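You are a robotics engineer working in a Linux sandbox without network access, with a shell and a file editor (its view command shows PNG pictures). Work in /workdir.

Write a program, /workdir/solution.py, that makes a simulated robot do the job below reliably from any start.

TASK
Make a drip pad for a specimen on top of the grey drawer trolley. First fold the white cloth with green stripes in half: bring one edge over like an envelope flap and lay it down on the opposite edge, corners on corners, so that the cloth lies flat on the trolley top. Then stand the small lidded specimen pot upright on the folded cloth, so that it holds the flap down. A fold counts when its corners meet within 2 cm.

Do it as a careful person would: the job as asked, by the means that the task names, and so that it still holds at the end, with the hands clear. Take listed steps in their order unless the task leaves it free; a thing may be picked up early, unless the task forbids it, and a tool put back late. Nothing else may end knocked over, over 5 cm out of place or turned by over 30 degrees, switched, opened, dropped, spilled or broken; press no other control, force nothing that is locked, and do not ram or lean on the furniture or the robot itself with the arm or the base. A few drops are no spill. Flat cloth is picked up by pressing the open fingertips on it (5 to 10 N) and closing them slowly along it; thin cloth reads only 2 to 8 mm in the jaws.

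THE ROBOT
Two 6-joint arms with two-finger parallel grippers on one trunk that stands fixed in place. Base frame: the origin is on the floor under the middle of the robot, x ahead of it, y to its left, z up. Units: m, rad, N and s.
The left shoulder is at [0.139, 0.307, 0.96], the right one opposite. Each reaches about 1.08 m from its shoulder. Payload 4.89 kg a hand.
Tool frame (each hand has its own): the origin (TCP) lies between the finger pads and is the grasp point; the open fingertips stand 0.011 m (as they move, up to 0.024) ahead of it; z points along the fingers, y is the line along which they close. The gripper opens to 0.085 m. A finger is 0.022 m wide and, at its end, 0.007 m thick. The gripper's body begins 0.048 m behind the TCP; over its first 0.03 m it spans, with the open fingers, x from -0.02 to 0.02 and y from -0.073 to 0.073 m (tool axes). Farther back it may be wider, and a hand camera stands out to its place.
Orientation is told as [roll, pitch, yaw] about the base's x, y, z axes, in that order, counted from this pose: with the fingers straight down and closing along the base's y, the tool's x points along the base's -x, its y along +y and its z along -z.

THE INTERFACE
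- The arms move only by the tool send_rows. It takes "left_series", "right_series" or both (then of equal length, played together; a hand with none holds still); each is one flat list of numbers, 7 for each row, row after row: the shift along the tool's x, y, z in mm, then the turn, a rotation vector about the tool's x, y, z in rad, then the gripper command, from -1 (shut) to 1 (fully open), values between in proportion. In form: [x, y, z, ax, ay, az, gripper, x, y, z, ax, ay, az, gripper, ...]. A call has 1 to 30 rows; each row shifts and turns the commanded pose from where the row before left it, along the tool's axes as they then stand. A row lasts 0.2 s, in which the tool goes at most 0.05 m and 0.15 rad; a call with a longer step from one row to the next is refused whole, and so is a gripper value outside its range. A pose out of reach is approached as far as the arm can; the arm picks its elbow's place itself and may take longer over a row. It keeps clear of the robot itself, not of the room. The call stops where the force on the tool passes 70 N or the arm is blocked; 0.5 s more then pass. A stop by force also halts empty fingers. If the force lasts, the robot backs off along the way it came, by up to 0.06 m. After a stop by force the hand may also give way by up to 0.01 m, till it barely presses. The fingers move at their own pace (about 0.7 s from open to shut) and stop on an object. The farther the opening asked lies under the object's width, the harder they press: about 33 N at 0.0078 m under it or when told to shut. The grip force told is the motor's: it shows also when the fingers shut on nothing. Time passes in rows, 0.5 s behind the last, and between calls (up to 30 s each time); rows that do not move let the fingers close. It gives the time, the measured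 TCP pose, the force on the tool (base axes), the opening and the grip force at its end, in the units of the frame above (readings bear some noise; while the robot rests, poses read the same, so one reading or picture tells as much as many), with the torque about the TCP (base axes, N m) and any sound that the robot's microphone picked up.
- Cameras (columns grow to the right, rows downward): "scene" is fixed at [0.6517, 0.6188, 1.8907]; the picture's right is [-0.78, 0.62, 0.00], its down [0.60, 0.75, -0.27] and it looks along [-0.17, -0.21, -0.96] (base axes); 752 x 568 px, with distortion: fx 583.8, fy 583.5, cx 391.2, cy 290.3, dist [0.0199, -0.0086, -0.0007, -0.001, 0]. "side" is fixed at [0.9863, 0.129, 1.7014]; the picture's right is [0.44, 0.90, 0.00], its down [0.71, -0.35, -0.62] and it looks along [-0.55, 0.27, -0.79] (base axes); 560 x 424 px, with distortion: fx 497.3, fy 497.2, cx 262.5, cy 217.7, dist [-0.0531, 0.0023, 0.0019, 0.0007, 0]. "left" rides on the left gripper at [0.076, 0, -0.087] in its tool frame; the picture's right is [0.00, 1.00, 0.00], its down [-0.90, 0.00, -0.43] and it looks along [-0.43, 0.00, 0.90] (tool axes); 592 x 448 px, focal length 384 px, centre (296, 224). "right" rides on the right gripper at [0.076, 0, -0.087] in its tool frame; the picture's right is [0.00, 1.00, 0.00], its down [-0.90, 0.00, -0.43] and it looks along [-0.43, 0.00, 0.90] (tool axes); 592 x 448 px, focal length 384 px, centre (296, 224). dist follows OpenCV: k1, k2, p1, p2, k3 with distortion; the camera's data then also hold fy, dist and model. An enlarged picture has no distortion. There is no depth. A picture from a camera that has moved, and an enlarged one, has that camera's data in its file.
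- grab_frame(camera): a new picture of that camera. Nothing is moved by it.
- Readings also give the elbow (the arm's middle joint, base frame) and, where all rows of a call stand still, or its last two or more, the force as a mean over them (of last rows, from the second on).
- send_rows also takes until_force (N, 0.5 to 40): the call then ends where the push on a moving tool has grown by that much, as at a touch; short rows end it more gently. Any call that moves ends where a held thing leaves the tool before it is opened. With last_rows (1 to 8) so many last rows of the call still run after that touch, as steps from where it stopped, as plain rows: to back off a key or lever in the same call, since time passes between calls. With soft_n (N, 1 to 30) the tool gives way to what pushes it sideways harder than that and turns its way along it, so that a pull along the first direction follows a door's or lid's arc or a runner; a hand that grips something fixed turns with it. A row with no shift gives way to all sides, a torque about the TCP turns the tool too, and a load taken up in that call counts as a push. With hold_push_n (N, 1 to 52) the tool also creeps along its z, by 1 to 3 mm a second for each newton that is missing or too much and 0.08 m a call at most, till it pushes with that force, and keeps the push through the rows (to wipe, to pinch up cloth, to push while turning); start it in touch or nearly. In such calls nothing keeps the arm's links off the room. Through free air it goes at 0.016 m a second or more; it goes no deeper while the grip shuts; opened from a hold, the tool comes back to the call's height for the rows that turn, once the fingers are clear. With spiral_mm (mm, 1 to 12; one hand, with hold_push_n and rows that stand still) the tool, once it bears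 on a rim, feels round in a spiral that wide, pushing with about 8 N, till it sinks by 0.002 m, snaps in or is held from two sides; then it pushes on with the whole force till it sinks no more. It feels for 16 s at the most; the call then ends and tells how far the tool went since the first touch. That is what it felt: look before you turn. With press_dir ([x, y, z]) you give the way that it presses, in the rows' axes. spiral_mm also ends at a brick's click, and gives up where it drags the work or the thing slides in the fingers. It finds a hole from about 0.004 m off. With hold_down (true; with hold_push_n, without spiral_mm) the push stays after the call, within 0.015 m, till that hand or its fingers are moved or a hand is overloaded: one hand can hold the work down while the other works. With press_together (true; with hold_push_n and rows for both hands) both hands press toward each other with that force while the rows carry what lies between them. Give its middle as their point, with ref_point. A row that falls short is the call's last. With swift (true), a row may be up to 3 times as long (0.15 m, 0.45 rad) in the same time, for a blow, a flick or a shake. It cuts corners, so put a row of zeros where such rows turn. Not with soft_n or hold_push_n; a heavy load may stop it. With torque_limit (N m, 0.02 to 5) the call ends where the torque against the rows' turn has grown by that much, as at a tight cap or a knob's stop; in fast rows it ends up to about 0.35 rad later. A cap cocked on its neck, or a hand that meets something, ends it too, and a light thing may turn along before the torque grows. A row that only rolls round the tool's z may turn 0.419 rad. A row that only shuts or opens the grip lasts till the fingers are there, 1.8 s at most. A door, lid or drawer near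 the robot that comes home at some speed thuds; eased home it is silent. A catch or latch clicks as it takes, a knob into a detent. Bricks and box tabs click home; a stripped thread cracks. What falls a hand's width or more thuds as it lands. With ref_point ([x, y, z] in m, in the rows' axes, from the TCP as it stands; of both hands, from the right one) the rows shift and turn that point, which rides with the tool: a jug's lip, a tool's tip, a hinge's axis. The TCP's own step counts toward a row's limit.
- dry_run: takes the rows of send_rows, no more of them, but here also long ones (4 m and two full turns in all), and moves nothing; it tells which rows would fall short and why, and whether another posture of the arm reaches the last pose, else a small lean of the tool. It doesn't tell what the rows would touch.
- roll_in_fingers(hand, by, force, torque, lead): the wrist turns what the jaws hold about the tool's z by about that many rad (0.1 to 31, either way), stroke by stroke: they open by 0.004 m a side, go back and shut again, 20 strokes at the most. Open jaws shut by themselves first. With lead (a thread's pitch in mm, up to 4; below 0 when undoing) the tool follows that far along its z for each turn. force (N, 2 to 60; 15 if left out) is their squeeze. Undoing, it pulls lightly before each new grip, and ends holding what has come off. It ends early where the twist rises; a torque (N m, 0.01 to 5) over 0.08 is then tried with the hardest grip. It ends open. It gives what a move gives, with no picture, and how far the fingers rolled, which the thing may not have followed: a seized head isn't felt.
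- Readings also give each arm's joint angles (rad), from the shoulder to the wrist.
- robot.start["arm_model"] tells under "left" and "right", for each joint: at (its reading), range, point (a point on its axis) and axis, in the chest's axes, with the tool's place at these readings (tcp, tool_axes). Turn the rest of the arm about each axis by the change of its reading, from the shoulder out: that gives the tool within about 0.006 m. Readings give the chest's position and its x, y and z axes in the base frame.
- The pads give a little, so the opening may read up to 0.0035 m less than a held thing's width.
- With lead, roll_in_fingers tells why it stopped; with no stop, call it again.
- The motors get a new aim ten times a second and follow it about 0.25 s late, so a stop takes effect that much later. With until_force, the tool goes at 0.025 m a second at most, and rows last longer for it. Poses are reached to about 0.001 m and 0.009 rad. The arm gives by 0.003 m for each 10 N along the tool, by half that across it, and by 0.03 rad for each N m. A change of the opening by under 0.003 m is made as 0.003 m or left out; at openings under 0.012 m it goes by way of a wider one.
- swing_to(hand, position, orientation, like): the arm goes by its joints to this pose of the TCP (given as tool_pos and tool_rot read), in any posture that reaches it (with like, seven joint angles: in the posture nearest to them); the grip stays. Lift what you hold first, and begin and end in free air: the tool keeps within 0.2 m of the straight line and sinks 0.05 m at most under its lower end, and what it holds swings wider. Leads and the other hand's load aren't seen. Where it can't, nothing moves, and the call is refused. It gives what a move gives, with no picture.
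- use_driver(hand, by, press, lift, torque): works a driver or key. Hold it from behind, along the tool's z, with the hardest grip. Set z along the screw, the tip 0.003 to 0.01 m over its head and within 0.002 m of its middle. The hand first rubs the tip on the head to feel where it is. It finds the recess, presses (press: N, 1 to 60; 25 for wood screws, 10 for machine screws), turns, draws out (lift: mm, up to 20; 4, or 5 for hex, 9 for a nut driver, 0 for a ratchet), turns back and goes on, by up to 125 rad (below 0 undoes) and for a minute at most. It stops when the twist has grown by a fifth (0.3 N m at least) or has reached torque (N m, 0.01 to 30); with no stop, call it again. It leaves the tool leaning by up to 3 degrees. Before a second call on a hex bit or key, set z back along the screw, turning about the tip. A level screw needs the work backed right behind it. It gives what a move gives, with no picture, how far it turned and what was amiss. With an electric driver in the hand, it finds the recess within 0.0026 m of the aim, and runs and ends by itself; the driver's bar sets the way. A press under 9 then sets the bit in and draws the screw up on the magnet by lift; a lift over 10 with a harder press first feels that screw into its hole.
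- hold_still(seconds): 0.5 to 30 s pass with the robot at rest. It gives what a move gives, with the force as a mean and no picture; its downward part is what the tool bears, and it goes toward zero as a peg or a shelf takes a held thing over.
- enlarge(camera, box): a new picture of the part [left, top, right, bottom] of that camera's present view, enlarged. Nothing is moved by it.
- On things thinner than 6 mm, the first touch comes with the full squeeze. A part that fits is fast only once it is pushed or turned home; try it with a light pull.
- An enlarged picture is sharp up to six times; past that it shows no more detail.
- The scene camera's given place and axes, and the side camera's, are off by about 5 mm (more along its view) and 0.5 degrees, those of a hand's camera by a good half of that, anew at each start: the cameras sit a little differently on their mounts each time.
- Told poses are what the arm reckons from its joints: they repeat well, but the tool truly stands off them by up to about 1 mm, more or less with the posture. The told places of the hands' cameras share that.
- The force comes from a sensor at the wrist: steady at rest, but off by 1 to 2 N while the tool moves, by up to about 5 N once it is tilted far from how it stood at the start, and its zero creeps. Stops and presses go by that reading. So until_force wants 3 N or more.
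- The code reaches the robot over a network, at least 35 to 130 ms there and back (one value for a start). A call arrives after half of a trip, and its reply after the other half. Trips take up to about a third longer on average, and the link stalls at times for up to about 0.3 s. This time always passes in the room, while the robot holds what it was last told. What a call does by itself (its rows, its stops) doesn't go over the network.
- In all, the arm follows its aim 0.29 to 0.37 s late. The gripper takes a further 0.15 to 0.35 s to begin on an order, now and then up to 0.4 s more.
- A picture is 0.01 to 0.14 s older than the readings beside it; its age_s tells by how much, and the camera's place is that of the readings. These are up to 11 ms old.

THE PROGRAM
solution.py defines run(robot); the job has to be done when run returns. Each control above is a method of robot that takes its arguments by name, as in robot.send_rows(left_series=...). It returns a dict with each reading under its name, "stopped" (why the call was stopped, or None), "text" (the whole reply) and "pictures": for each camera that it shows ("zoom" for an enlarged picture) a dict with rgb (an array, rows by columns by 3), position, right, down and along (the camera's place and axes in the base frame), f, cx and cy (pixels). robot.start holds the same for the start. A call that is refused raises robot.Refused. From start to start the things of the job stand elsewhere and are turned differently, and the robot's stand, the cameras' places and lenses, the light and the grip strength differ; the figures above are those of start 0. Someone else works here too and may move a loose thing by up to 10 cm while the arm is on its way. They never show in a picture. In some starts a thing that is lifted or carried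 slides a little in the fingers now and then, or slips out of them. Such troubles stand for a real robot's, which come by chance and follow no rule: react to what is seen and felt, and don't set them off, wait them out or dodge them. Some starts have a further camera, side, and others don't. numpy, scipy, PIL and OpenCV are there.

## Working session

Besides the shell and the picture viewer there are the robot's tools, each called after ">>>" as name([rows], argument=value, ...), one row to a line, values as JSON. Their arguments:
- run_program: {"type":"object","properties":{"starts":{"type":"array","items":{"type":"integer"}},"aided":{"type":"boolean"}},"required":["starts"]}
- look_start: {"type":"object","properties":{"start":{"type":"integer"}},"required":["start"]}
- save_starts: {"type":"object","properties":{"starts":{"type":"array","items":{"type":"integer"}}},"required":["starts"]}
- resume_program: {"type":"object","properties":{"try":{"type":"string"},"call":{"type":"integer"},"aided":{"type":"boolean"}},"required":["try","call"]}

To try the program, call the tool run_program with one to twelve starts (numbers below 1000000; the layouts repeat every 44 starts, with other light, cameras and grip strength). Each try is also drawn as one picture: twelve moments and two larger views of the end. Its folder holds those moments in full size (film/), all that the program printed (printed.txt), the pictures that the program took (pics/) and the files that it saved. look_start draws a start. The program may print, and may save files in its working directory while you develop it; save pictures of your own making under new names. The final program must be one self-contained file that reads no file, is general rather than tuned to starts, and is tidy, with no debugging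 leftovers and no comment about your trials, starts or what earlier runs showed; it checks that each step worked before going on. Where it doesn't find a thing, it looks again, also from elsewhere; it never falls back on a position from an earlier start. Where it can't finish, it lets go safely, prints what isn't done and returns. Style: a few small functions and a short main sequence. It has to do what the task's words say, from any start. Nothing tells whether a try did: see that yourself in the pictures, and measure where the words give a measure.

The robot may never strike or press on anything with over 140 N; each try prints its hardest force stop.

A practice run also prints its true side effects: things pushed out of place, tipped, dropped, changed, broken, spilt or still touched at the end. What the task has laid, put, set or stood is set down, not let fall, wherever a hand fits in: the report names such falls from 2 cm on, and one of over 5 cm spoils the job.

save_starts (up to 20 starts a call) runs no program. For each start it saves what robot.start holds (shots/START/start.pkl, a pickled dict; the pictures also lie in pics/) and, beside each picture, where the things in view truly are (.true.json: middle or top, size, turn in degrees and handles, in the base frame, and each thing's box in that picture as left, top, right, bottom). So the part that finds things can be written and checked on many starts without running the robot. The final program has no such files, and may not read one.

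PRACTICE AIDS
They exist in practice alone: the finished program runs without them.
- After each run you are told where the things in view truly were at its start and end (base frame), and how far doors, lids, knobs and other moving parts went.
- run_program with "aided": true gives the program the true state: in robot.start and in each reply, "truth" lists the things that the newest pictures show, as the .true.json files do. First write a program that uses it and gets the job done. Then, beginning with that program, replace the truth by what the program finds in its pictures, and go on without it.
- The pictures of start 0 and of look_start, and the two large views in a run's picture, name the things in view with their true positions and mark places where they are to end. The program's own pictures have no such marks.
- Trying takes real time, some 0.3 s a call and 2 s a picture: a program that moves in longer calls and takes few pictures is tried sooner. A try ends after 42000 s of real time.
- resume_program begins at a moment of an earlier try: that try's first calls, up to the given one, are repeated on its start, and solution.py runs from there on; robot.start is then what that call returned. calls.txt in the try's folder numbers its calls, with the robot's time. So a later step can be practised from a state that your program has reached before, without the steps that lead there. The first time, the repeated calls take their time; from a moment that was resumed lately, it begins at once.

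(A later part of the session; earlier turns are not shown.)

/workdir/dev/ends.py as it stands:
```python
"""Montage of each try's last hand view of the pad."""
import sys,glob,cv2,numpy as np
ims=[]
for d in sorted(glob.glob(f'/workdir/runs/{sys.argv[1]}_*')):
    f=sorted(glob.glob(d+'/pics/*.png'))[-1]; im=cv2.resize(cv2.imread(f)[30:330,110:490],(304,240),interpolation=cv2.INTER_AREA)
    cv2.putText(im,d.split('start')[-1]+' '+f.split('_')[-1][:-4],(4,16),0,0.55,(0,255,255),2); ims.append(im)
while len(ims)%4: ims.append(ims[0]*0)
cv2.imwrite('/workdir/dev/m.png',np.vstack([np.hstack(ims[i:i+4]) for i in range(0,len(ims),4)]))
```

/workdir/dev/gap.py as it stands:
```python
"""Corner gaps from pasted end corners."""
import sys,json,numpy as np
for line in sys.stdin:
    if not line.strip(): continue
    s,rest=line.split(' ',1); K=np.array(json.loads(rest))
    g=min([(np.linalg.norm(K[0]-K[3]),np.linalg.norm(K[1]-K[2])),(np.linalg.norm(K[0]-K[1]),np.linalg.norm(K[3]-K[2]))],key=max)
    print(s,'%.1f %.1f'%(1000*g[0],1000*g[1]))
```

>>> run_program(starts=[370,393,400,418,352,353,354,355,357,358,359,360])

```text
start 370: the program ran to its end; ended at 90 s after 65 calls; force stops 0; side effects: none; picture: runs/043_start370/film.png
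truly, at the start (base frame, m): cleaning cloth middle [0.477, -0.672, 0.916], its own corners [[0.472, -0.45, 0.917], [0.264, -0.67, 0.918], [0.48, -0.883, 0.917], [0.688, -0.663, 0.917]], 100% lying open; sample trolley top top [0.478, -0.671, 0.915], turned -135.0 degrees; urine pot middle [0.317, -0.829, 0.949], turned -45.0 degrees; top sample trolley drawer middle [0.402, -0.596, 0.783], slid to 0.0 (shut 0.0, open 0.355)
truly, at the end (base frame, m): cleaning cloth middle [0.526, -0.624, 0.917], its own corners [[0.358, -0.571, 0.921], [0.364, -0.578, 0.918], [0.594, -0.777, 0.917], [0.581, -0.771, 0.927]], 52% lying open; sample trolley top top [0.478, -0.671, 0.915], turned -135.0 degrees; urine pot middle [0.529, -0.625, 0.951], turned -45.0 degrees
truly, parts that move: top sample trolley drawer slides from 0 (shut) to 355 (open) mm: 0 at the start, 0 to 0 on the way, 0 at the end
By the pad's outline, the left corners lie about 0.9 cm apart.
By the pad's outline, the right corners lie about 1.5 cm apart.
The pot stands on the folded cloth.

start 393: the program ran to its end; ended at 80 s after 60 calls; force stops 0; side effects: none; picture: runs/043_start393/film.png
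truly, at the start (base frame, m): cleaning cloth middle [0.866, 0.074, 0.916], its own corners [[0.705, 0.227, 0.917], [0.714, -0.075, 0.918], [1.017, -0.073, 0.917], [1.009, 0.229, 0.917]], 100% lying open; sample trolley top top [0.865, 0.075, 0.915], turned -90.0 degrees; urine pot middle [0.863, -0.15, 0.949], turned 0.0 degrees
truly, at the end (base frame, m): cleaning cloth middle [0.79, 0.07, 0.917], its own corners [[0.858, 0.227, 0.926], [0.868, -0.071, 0.92], [0.865, -0.079, 0.917], [0.859, 0.223, 0.916]], 52% lying open; sample trolley top top [0.865, 0.075, 0.915], turned -90.0 degrees; urine pot middle [0.791, 0.073, 0.951], turned 0.0 degrees
truly, parts that move: top sample trolley drawer slides from 0 (shut) to 355 (open) mm: 0 at the start, 0 to 0 on the way, 0 at the end; second sample trolley drawer slides from 0 (shut) to 355 (open) mm: 0 at the start, 0 to 0 on the way, 0 at the end
By the pad's outline, the left corners lie about 0.1 cm apart.
By the pad's outline, the right corners lie about 0.3 cm apart.
The pot stands on the folded cloth.

start 400: the program ran to its end; ended at 89 s after 60 calls; force stops 0; side effects: none; picture: runs/043_start400/film.png
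truly, at the start (base frame, m): cleaning cloth middle [0.948, 0.024, 0.916], its own corners [[0.787, 0.177, 0.917], [0.796, -0.125, 0.918], [1.099, -0.123, 0.917], [1.091, 0.179, 0.917]], 100% lying open; sample trolley top top [0.947, 0.025, 0.915], turned -90.0 degrees; urine pot middle [0.945, -0.2, 0.949], turned 0.0 degrees; cool box lid middle [0.799, 0.67, 1.175], turned to -0.0 degrees (shut 0.0, open 105.0)
truly, at the end (base frame, m): cleaning cloth middle [0.877, 0.031, 0.917], its own corners [[0.949, 0.186, 0.923], [0.954, -0.111, 0.918], [0.954, -0.118, 0.917], [0.945, 0.185, 0.917]], 52% lying open; sample trolley top top [0.947, 0.025, 0.915], turned -90.0 degrees; urine pot middle [0.884, 0.031, 0.951], turned 1.0 degrees
truly, parts that move: cool box lid turns from 0 (shut) to 105 (open) degrees: -0 at the start, -0 to -0 on the way, -0 at the end; top sample trolley drawer slides from 0 (shut) to 355 (open) mm: 0 at the start, 0 to 0 on the way, 0 at the end; second sample trolley drawer slides from 0 (shut) to 355 (open) mm: 0 at the start, 0 to 0 on the way, 0 at the end
By the pad's outline, the left corners lie about 0.7 cm apart.
By the pad's outline, the right corners lie about 0.1 cm apart.
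The pot stands on the folded cloth.

start 418: the program ran to its end; ended at 86 s after 61 calls; force stops 0; side effects: none; picture: runs/043_start418/film.png
truly, at the start (base frame, m): cleaning cloth middle [0.701, -0.026, 0.916], its own corners [[0.54, 0.127, 0.917], [0.549, -0.175, 0.918], [0.852, -0.173, 0.917], [0.844, 0.129, 0.917]], 100% lying open; sample trolley top top [0.7, -0.025, 0.915], turned -90.0 degrees; urine pot middle [0.698, -0.25, 0.949], turned 0.0 degrees; top sample trolley drawer middle [0.594, -0.025, 0.783], slid to 0.0 (shut 0.0, open 0.355)
truly, at the end (base frame, m): cleaning cloth middle [0.731, -0.023, 0.917], its own corners [[0.793, 0.134, 0.926], [0.808, -0.156, 0.918], [0.811, -0.171, 0.916], [0.798, 0.132, 0.916]], 53% lying open; sample trolley top top [0.7, -0.025, 0.915], turned -90.0 degrees; urine pot middle [0.732, -0.023, 0.951], turned 2.0 degrees
truly, parts that move: top sample trolley drawer slides from 0 (shut) to 355 (open) mm: 0 at the start, 0 to 0 on the way, 0 at the end; second sample trolley drawer slides from 0 (shut) to 355 (open) mm: 0 at the start, 0 to 0 on the way, 0 at the end
By the pad's outline, the left corners lie about 0.1 cm apart.
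By the pad's outline, the right corners lie about 0.2 cm apart.
The pot stands on the folded cloth.

start 352: the program ran to its end; ended at 90 s after 60 calls; force stops 0; side effects: none; picture: runs/043_start352/film.png
truly, at the start (base frame, m): cleaning cloth middle [0.597, 0.482, 0.916], its own corners [[0.375, 0.476, 0.917], [0.594, 0.269, 0.918], [0.808, 0.485, 0.917], [0.588, 0.693, 0.917]], 100% lying open; sample trolley top top [0.595, 0.482, 0.915], turned -45.0 degrees; urine pot middle [0.753, 0.322, 0.949], turned 45.0 degrees; top sample trolley drawer middle [0.52, 0.407, 0.783], slid to 0.0 (shut 0.0, open 0.355)
truly, at the end (base frame, m): cleaning cloth middle [0.648, 0.427, 0.918], its own corners [[0.484, 0.366, 0.917], [0.491, 0.373, 0.923], [0.704, 0.582, 0.926], [0.701, 0.579, 0.916]], 52% lying open; sample trolley top top [0.595, 0.482, 0.915], turned -45.0 degrees; urine pot middle [0.65, 0.424, 0.951], turned 44.0 degrees
truly, parts that move: top sample trolley drawer slides from 0 (shut) to 355 (open) mm: 0 at the start, 0 to 0 on the way, 0 at the end
By the pad's outline, the left corners lie about 0.7 cm apart.
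By the pad's outline, the right corners lie about 1.0 cm apart.
The pot stands on the folded cloth.

start 353: the program ran to its end; ended at 114 s after 71 calls; force stops 0; side effects: none; picture: runs/043_start353/film.png
truly, at the start (base frame, m): cleaning cloth middle [0.763, -0.091, 0.916], its own corners [[0.602, 0.062, 0.917], [0.611, -0.24, 0.918], [0.914, -0.238, 0.917], [0.906, 0.064, 0.917]], 100% lying open; sample trolley top top [0.762, -0.09, 0.915], turned -90.0 degrees; urine pot middle [0.76, -0.315, 0.949], turned 0.0 degrees; top sample trolley drawer middle [0.656, -0.09, 0.783], slid to 0.0 (shut 0.0, open 0.355)
truly, at the end (base frame, m): cleaning cloth middle [0.689, -0.092, 0.917], its own corners [[0.761, 0.064, 0.924], [0.763, -0.236, 0.926], [0.766, -0.24, 0.916], [0.755, 0.063, 0.917]], 52% lying open; sample trolley top top [0.762, -0.09, 0.915], turned -90.0 degrees; urine pot middle [0.694, -0.09, 0.951], turned 1.0 degrees
truly, parts that move: top sample trolley drawer slides from 0 (shut) to 355 (open) mm: 0 at the start, 0 to 0 on the way, 0 at the end; second sample trolley drawer slides from 0 (shut) to 355 (open) mm: 0 at the start, 0 to 0 on the way, 0 at the end
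By the pad's outline, the left corners lie about 0.8 cm apart.
By the pad's outline, the right corners lie about 0.3 cm apart.
The pot stands on the folded cloth.

start 354: the program ran to its end; ended at 87 s after 60 calls; force stops 0; side effects: none; picture: runs/043_start354/film.png
truly, at the start (base frame, m): cleaning cloth middle [0.949, -0.026, 0.916], its own corners [[0.788, 0.127, 0.917], [0.797, -0.175, 0.918], [1.1, -0.173, 0.917], [1.092, 0.129, 0.917]], 100% lying open; sample trolley top top [0.948, -0.025, 0.915], turned -90.0 degrees; urine pot middle [0.946, -0.25, 0.949], turned 0.0 degrees
truly, at the end (base frame, m): cleaning cloth middle [0.879, -0.026, 0.917], its own corners [[0.947, 0.132, 0.927], [0.957, -0.167, 0.916], [0.951, -0.176, 0.917], [0.945, 0.127, 0.916]], 52% lying open; sample trolley top top [0.948, -0.025, 0.915], turned -90.0 degrees; urine pot middle [0.883, -0.027, 0.951], turned 1.0 degrees
truly, parts that move: top sample trolley drawer slides from 0 (shut) to 355 (open) mm: 0 at the start, 0 to 0 on the way, 0 at the end; second sample trolley drawer slides from 0 (shut) to 355 (open) mm: 0 at the start, 0 to 0 on the way, 0 at the end
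By the pad's outline, the left corners lie about 1.2 cm apart.
By the pad's outline, the right corners lie about 0.9 cm apart.
The pot stands on the folded cloth.

start 355: the program ran to its end; ended at 80 s after 60 calls; force stops 0; side effects: none; picture: runs/043_start355/film.png
truly, at the start (base frame, m): cleaning cloth middle [0.763, -0.028, 0.916], its own corners [[0.602, 0.125, 0.917], [0.611, -0.177, 0.918], [0.914, -0.175, 0.917], [0.906, 0.127, 0.917]], 100% lying open; sample trolley top top [0.762, -0.027, 0.915], turned -90.0 degrees; urine pot middle [0.76, -0.252, 0.949], turned 0.0 degrees; top sample trolley drawer middle [0.656, -0.027, 0.783], slid to 0.0 (shut 0.0, open 0.355)
truly, at the end (base frame, m): cleaning cloth middle [0.722, -0.042, 0.917], its own corners [[0.794, 0.111, 0.922], [0.791, -0.186, 0.92], [0.8, -0.191, 0.917], [0.794, 0.112, 0.917]], 53% lying open; sample trolley top top [0.762, -0.027, 0.915], turned -90.0 degrees; urine pot middle [0.721, -0.04, 0.951], turned 2.0 degrees
truly, parts that move: top sample trolley drawer slides from 0 (shut) to 355 (open) mm: 0 at the start, 0 to 0 on the way, 0 at the end; second sample trolley drawer slides from 0 (shut) to 355 (open) mm: 0 at the start, 0 to 0 on the way, 0 at the end
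By the pad's outline, the left corners lie about 0.1 cm apart.
By the pad's outline, the right corners lie about 0.1 cm apart.
The pot stands on the folded cloth.

start 357: the program ran to its end; ended at 87 s after 60 calls; force stops 0; side effects: none; picture: runs/043_start357/film.png
truly, at the start (base frame, m): cleaning cloth middle [0.878, 0.024, 0.916], its own corners [[0.717, 0.177, 0.917], [0.726, -0.125, 0.918], [1.029, -0.123, 0.917], [1.021, 0.179, 0.917]], 100% lying open; sample trolley top top [0.877, 0.025, 0.915], turned -90.0 degrees; urine pot middle [0.875, -0.2, 0.949], turned 0.0 degrees
truly, at the end (base frame, m): cleaning cloth middle [0.809, 0.031, 0.917], its own corners [[0.865, 0.19, 0.926], [0.894, -0.107, 0.918], [0.896, -0.113, 0.917], [0.869, 0.188, 0.916]], 53% lying open; sample trolley top top [0.877, 0.025, 0.915], turned -90.0 degrees; urine pot middle [0.809, 0.031, 0.951], turned 1.0 degrees
truly, parts that move: top sample trolley drawer slides from 0 (shut) to 355 (open) mm: 0 at the start, 0 to 0 on the way, 0 at the end; second sample trolley drawer slides from 0 (shut) to 355 (open) mm: 0 at the start, 0 to 0 on the way, 0 at the end
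By the pad's outline, the left corners lie about 0.6 cm apart.
By the pad's outline, the right corners lie about 0.6 cm apart.
The pot stands on the folded cloth.

start 358: the program ran to its end; ended at 84 s after 60 calls; force stops 0; side effects: none; picture: runs/043_start358/film.png
truly, at the start (base frame, m): cleaning cloth middle [0.921, 0.024, 0.916], its own corners [[0.76, 0.177, 0.917], [0.769, -0.125, 0.918], [1.072, -0.123, 0.917], [1.064, 0.179, 0.917]], 100% lying open; sample trolley top top [0.92, 0.025, 0.915], turned -90.0 degrees; urine pot middle [0.918, -0.2, 0.949], turned 0.0 degrees
truly, at the end (base frame, m): cleaning cloth middle [0.841, 0.023, 0.917], its own corners [[0.913, 0.18, 0.922], [0.922, -0.117, 0.919], [0.918, -0.126, 0.917], [0.908, 0.176, 0.916]], 52% lying open; sample trolley top top [0.92, 0.025, 0.915], turned -90.0 degrees; urine pot middle [0.836, 0.023, 0.951], turned 3.0 degrees
truly, parts that move: top sample trolley drawer slides from 0 (shut) to 355 (open) mm: 0 at the start, 0 to 0 on the way, 0 at the end; second sample trolley drawer slides from 0 (shut) to 355 (open) mm: 0 at the start, 0 to 0 on the way, 0 at the end
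By the pad's outline, the left corners lie about 0.8 cm apart.
By the pad's outline, the right corners lie about 0.3 cm apart.
The pot stands on the folded cloth.

start 359: the program ran to its end; ended at 88 s after 60 calls; force stops 0; side effects: none; picture: runs/043_start359/film.png
truly, at the start (base frame, m): cleaning cloth middle [0.763, 0.098, 0.916], its own corners [[0.602, 0.251, 0.917], [0.611, -0.051, 0.918], [0.914, -0.049, 0.917], [0.906, 0.253, 0.917]], 100% lying open; sample trolley top top [0.762, 0.099, 0.915], turned -90.0 degrees; urine pot middle [0.76, -0.126, 0.949], turned 0.0 degrees; top sample trolley drawer middle [0.656, 0.099, 0.783], slid to 0.0 (shut 0.0, open 0.355)
truly, at the end (base frame, m): cleaning cloth middle [0.699, 0.1, 0.917], its own corners [[0.777, 0.253, 0.918], [0.772, -0.043, 0.922], [0.767, -0.052, 0.917], [0.771, 0.251, 0.917]], 52% lying open; sample trolley top top [0.762, 0.099, 0.915], turned -90.0 degrees; urine pot middle [0.696, 0.102, 0.951], turned -1.0 degrees
truly, parts that move: top sample trolley drawer slides from 0 (shut) to 355 (open) mm: 0 at the start, 0 to 0 on the way, 0 at the end; cool box lid turns from 0 (shut) to 105 (open) degrees: -0 at the start, -0 to -0 on the way, -0 at the end; second sample trolley drawer slides from 0 (shut) to 355 (open) mm: 0 at the start, 0 to 0 on the way, 0 at the end
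By the pad's outline, the left corners lie about 0.1 cm apart.
By the pad's outline, the right corners lie about 0.2 cm apart.
The pot stands on the folded cloth.

start 360: the program ran to its end; ended at 85 s after 58 calls; force stops 0; side effects: none; picture: runs/043_start360/film.png
truly, at the start (base frame, m): cleaning cloth middle [0.786, -0.026, 0.916], its own corners [[0.625, 0.127, 0.917], [0.634, -0.175, 0.918], [0.937, -0.173, 0.917], [0.929, 0.129, 0.917]], 100% lying open; sample trolley top top [0.785, -0.025, 0.915], turned -90.0 degrees; urine pot middle [0.783, -0.25, 0.949], turned 0.0 degrees; top sample trolley drawer middle [0.679, -0.025, 0.783], slid to 0.0 (shut 0.0, open 0.355)
truly, at the end (base frame, m): cleaning cloth middle [0.701, -0.03, 0.917], its own corners [[0.769, 0.127, 0.925], [0.778, -0.171, 0.918], [0.777, -0.178, 0.917], [0.767, 0.125, 0.916]], 52% lying open; sample trolley top top [0.785, -0.025, 0.915], turned -90.0 degrees; urine pot middle [0.702, -0.031, 0.951], turned 1.0 degrees; cool box lid middle [0.699, 0.62, 1.175], turned to -0.0 degrees (shut 0.0, open 105.0)
truly, parts that move: top sample trolley drawer slides from 0 (shut) to 355 (open) mm: 0 at the start, 0 to 0 on the way, 0 at the end; cool box lid turns from 0 (shut) to 105 (open) degrees: -0 at the start, -0 to -0 on the way, -0 at the end; second sample trolley drawer slides from 0 (shut) to 355 (open) mm: 0 at the start, 0 to 0 on the way, 0 at the end
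By the pad's outline, the left corners lie about 0.8 cm apart.
By the pad's outline, the right corners lie about 0.7 cm apart.
The pot stands on the folded cloth.
```

```bash
cd /workdir && cmp solution.py dev/main.py && cmp solution.py runs/043_start360/solution.py && echo "solution.py is the tested file" && python3 dev/gap.py <<'EOF'
370 [[0.358, -0.571, 0.921], [0.364, -0.578, 0.918], [0.594, -0.777, 0.917], [0.581, -0.771, 0.927]]
393 [[0.858, 0.227, 0.926], [0.868, -0.071, 0.92], [0.865, -0.079, 0.917], [0.859, 0.223, 0.916]]
400 [[0.949, 0.186, 0.923], [0.954, -0.111, 0.918], [0.954, -0.118, 0.917], [0.945, 0.185, 0.917]]
418 [[0.793, 0.134, 0.926], [0.808, -0.156, 0.918], [0.811, -0.171, 0.916], [0.798, 0.132, 0.916]]
352 [[0.484, 0.366, 0.917], [0.491, 0.373, 0.923], [0.704, 0.582, 0.926], [0.701, 0.579, 0.916]]
353 [[0.761, 0.064, 0.924], [0.763, -0.236, 0.926], [0.766, -0.24, 0.916], [0.755, 0.063, 0.917]]
354 [[0.947, 0.132, 0.927], [0.957, -0.167, 0.916], [0.951, -0.176, 0.917], [0.945, 0.127, 0.916]]
355 [[0.794, 0.111, 0.922], [0.791, -0.186, 0.92], [0.8, -0.191, 0.917], [0.794, 0.112, 0.917]]
357 [[0.865, 0.19, 0.926], [0.894, -0.107, 0.918], [0.896, -0.113, 0.917], [0.869, 0.188, 0.916]]
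358 [[0.913, 0.18, 0.922], [0.922, -0.117, 0.919], [0.918, -0.126, 0.917], [0.908, 0.176, 0.916]]
359 [[0.777, 0.253, 0.918], [0.772, -0.043, 0.922], [0.767, -0.052, 0.917], [0.771, 0.251, 0.917]]
360 [[0.769, 0.127, 0.925], [0.778, -0.171, 0.918], [0.777, -0.178, 0.917], [0.767, 0.125, 0.916]]
EOF
python3 dev/ends.py 043; for s in 353 370; do echo "== $s"; sed 's/ s send_rows/m/; s/ s grab_frame/P/' runs/043_start$s/calls.txt | tr '\n' ';'; echo; done
```

```text
solution.py is the tested file
370 9.7 17.5
393 10.8 9.1
400 7.3 7.1
418 11.4 15.4
352 11.6 10.9
353 9.3 11.2
354 12.2 10.9
355 5.1 10.7
357 11.0 6.4
358 8.8 10.0
359 6.4 11.4
360 9.4 7.1
== 353
1 0.1P;2 2.2m;3 3.9m;4 4.1P;5 5.5m;6 5.7P;7 6.6 s dry_run;8 10.1m;9 10.2P;10 10.6P;11 12.1m;12 15.3m;13 15.5P;14 15.9P;15 17.5m;16 33.3m;17 35.1m;18 37.0m;19 39.0m;20 39.3P;21 39.7P;22 41.8m;23 42.0P;24 42.3P;25 44.3m;26 44.5P;27 44.9P;28 46.5m;29 46.6P;30 47.1P;31 48.5m;32 49.9m;33 51.3m;34 52.9m;35 54.2m;36 55.6m;37 57.2m;38 58.8m;39 60.0m;40 62.0m;41 62.1P;42 62.5P;43 62.9P;44 66.1m;45 67.1m;46 69.7m;47 69.8P;48 74.1m;49 75.9m;50 77.5m;51 79.6m;52 79.8P;53 82.6m;54 82.8P;55 83.9m;56 84.9m;57 87.3m;58 87.4P;59 88.4m;60 88.6P;61 92.8m;62 94.6m;63 96.6m;64 101.0m;65 104.8m;66 106.4m;67 108.6m;68 108.7P;69 111.6m;70 111.7P;71 113.6m;
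== 370
1 0.1P;2 2.9m;3 4.8m;4 4.8P;5 6.0m;6 6.1P;7 7.6 s dry_run;8 12.5m;9 12.6P;10 12.8P;11 14.5m;12 17.1m;13 17.1P;14 17.4P;15 18.7m;16 19.5m;17 20.8m;18 20.9P;19 21.1P;20 22.6m;21 29.3m;22 30.9m;23 32.7m;24 34.6m;25 34.6P;26 34.8P;27 36.9m;28 36.9P;29 37.1P;30 38.9m;31 38.9P;32 39.1P;33 40.6m;34 40.6P;35 40.9P;36 42.1m;37 43.4m;38 44.7m;39 46.2m;40 47.6m;41 48.8m;42 50.3m;43 51.7m;44 52.7m;45 54.6m;46 54.6P;47 54.8P;48 55.0P;49 60.0m;50 60.9m;51 63.7m;52 63.7P;53 64.6m;54 64.6P;55 68.9m;56 71.2m;57 73.1m;58 78.7m;59 82.6m;60 84.0m;61 86.1m;62 86.1P;63 88.2m;64 88.2P;65 90.2m;
```

View /workdir/dev/m.png

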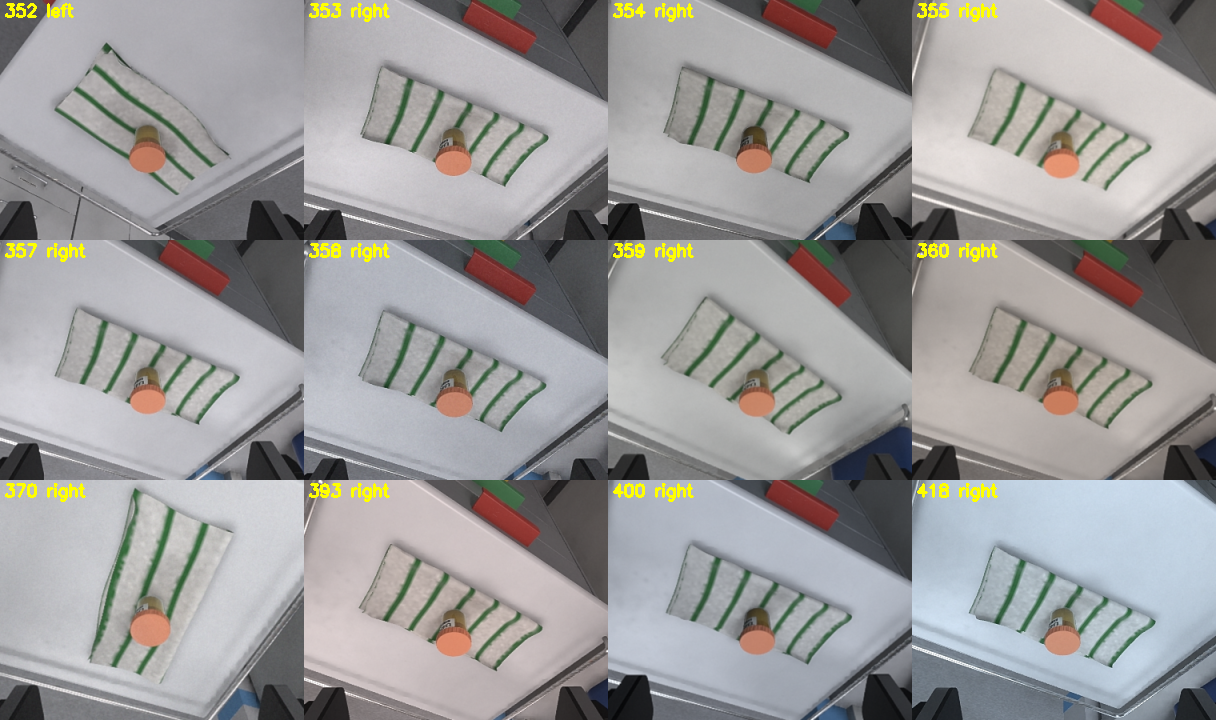

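View /workdir/runs/043_start353/film.png

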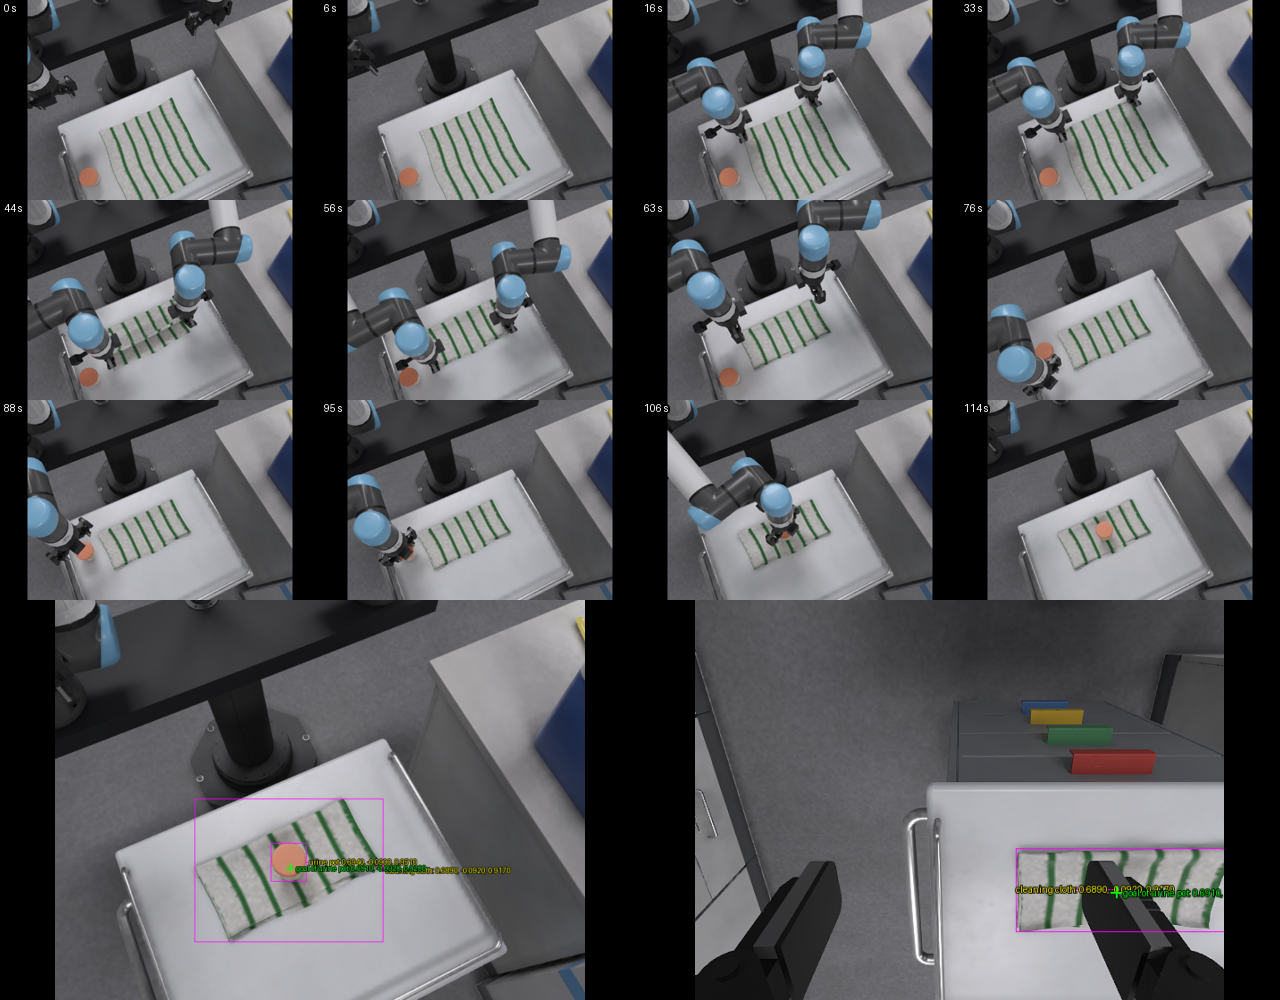

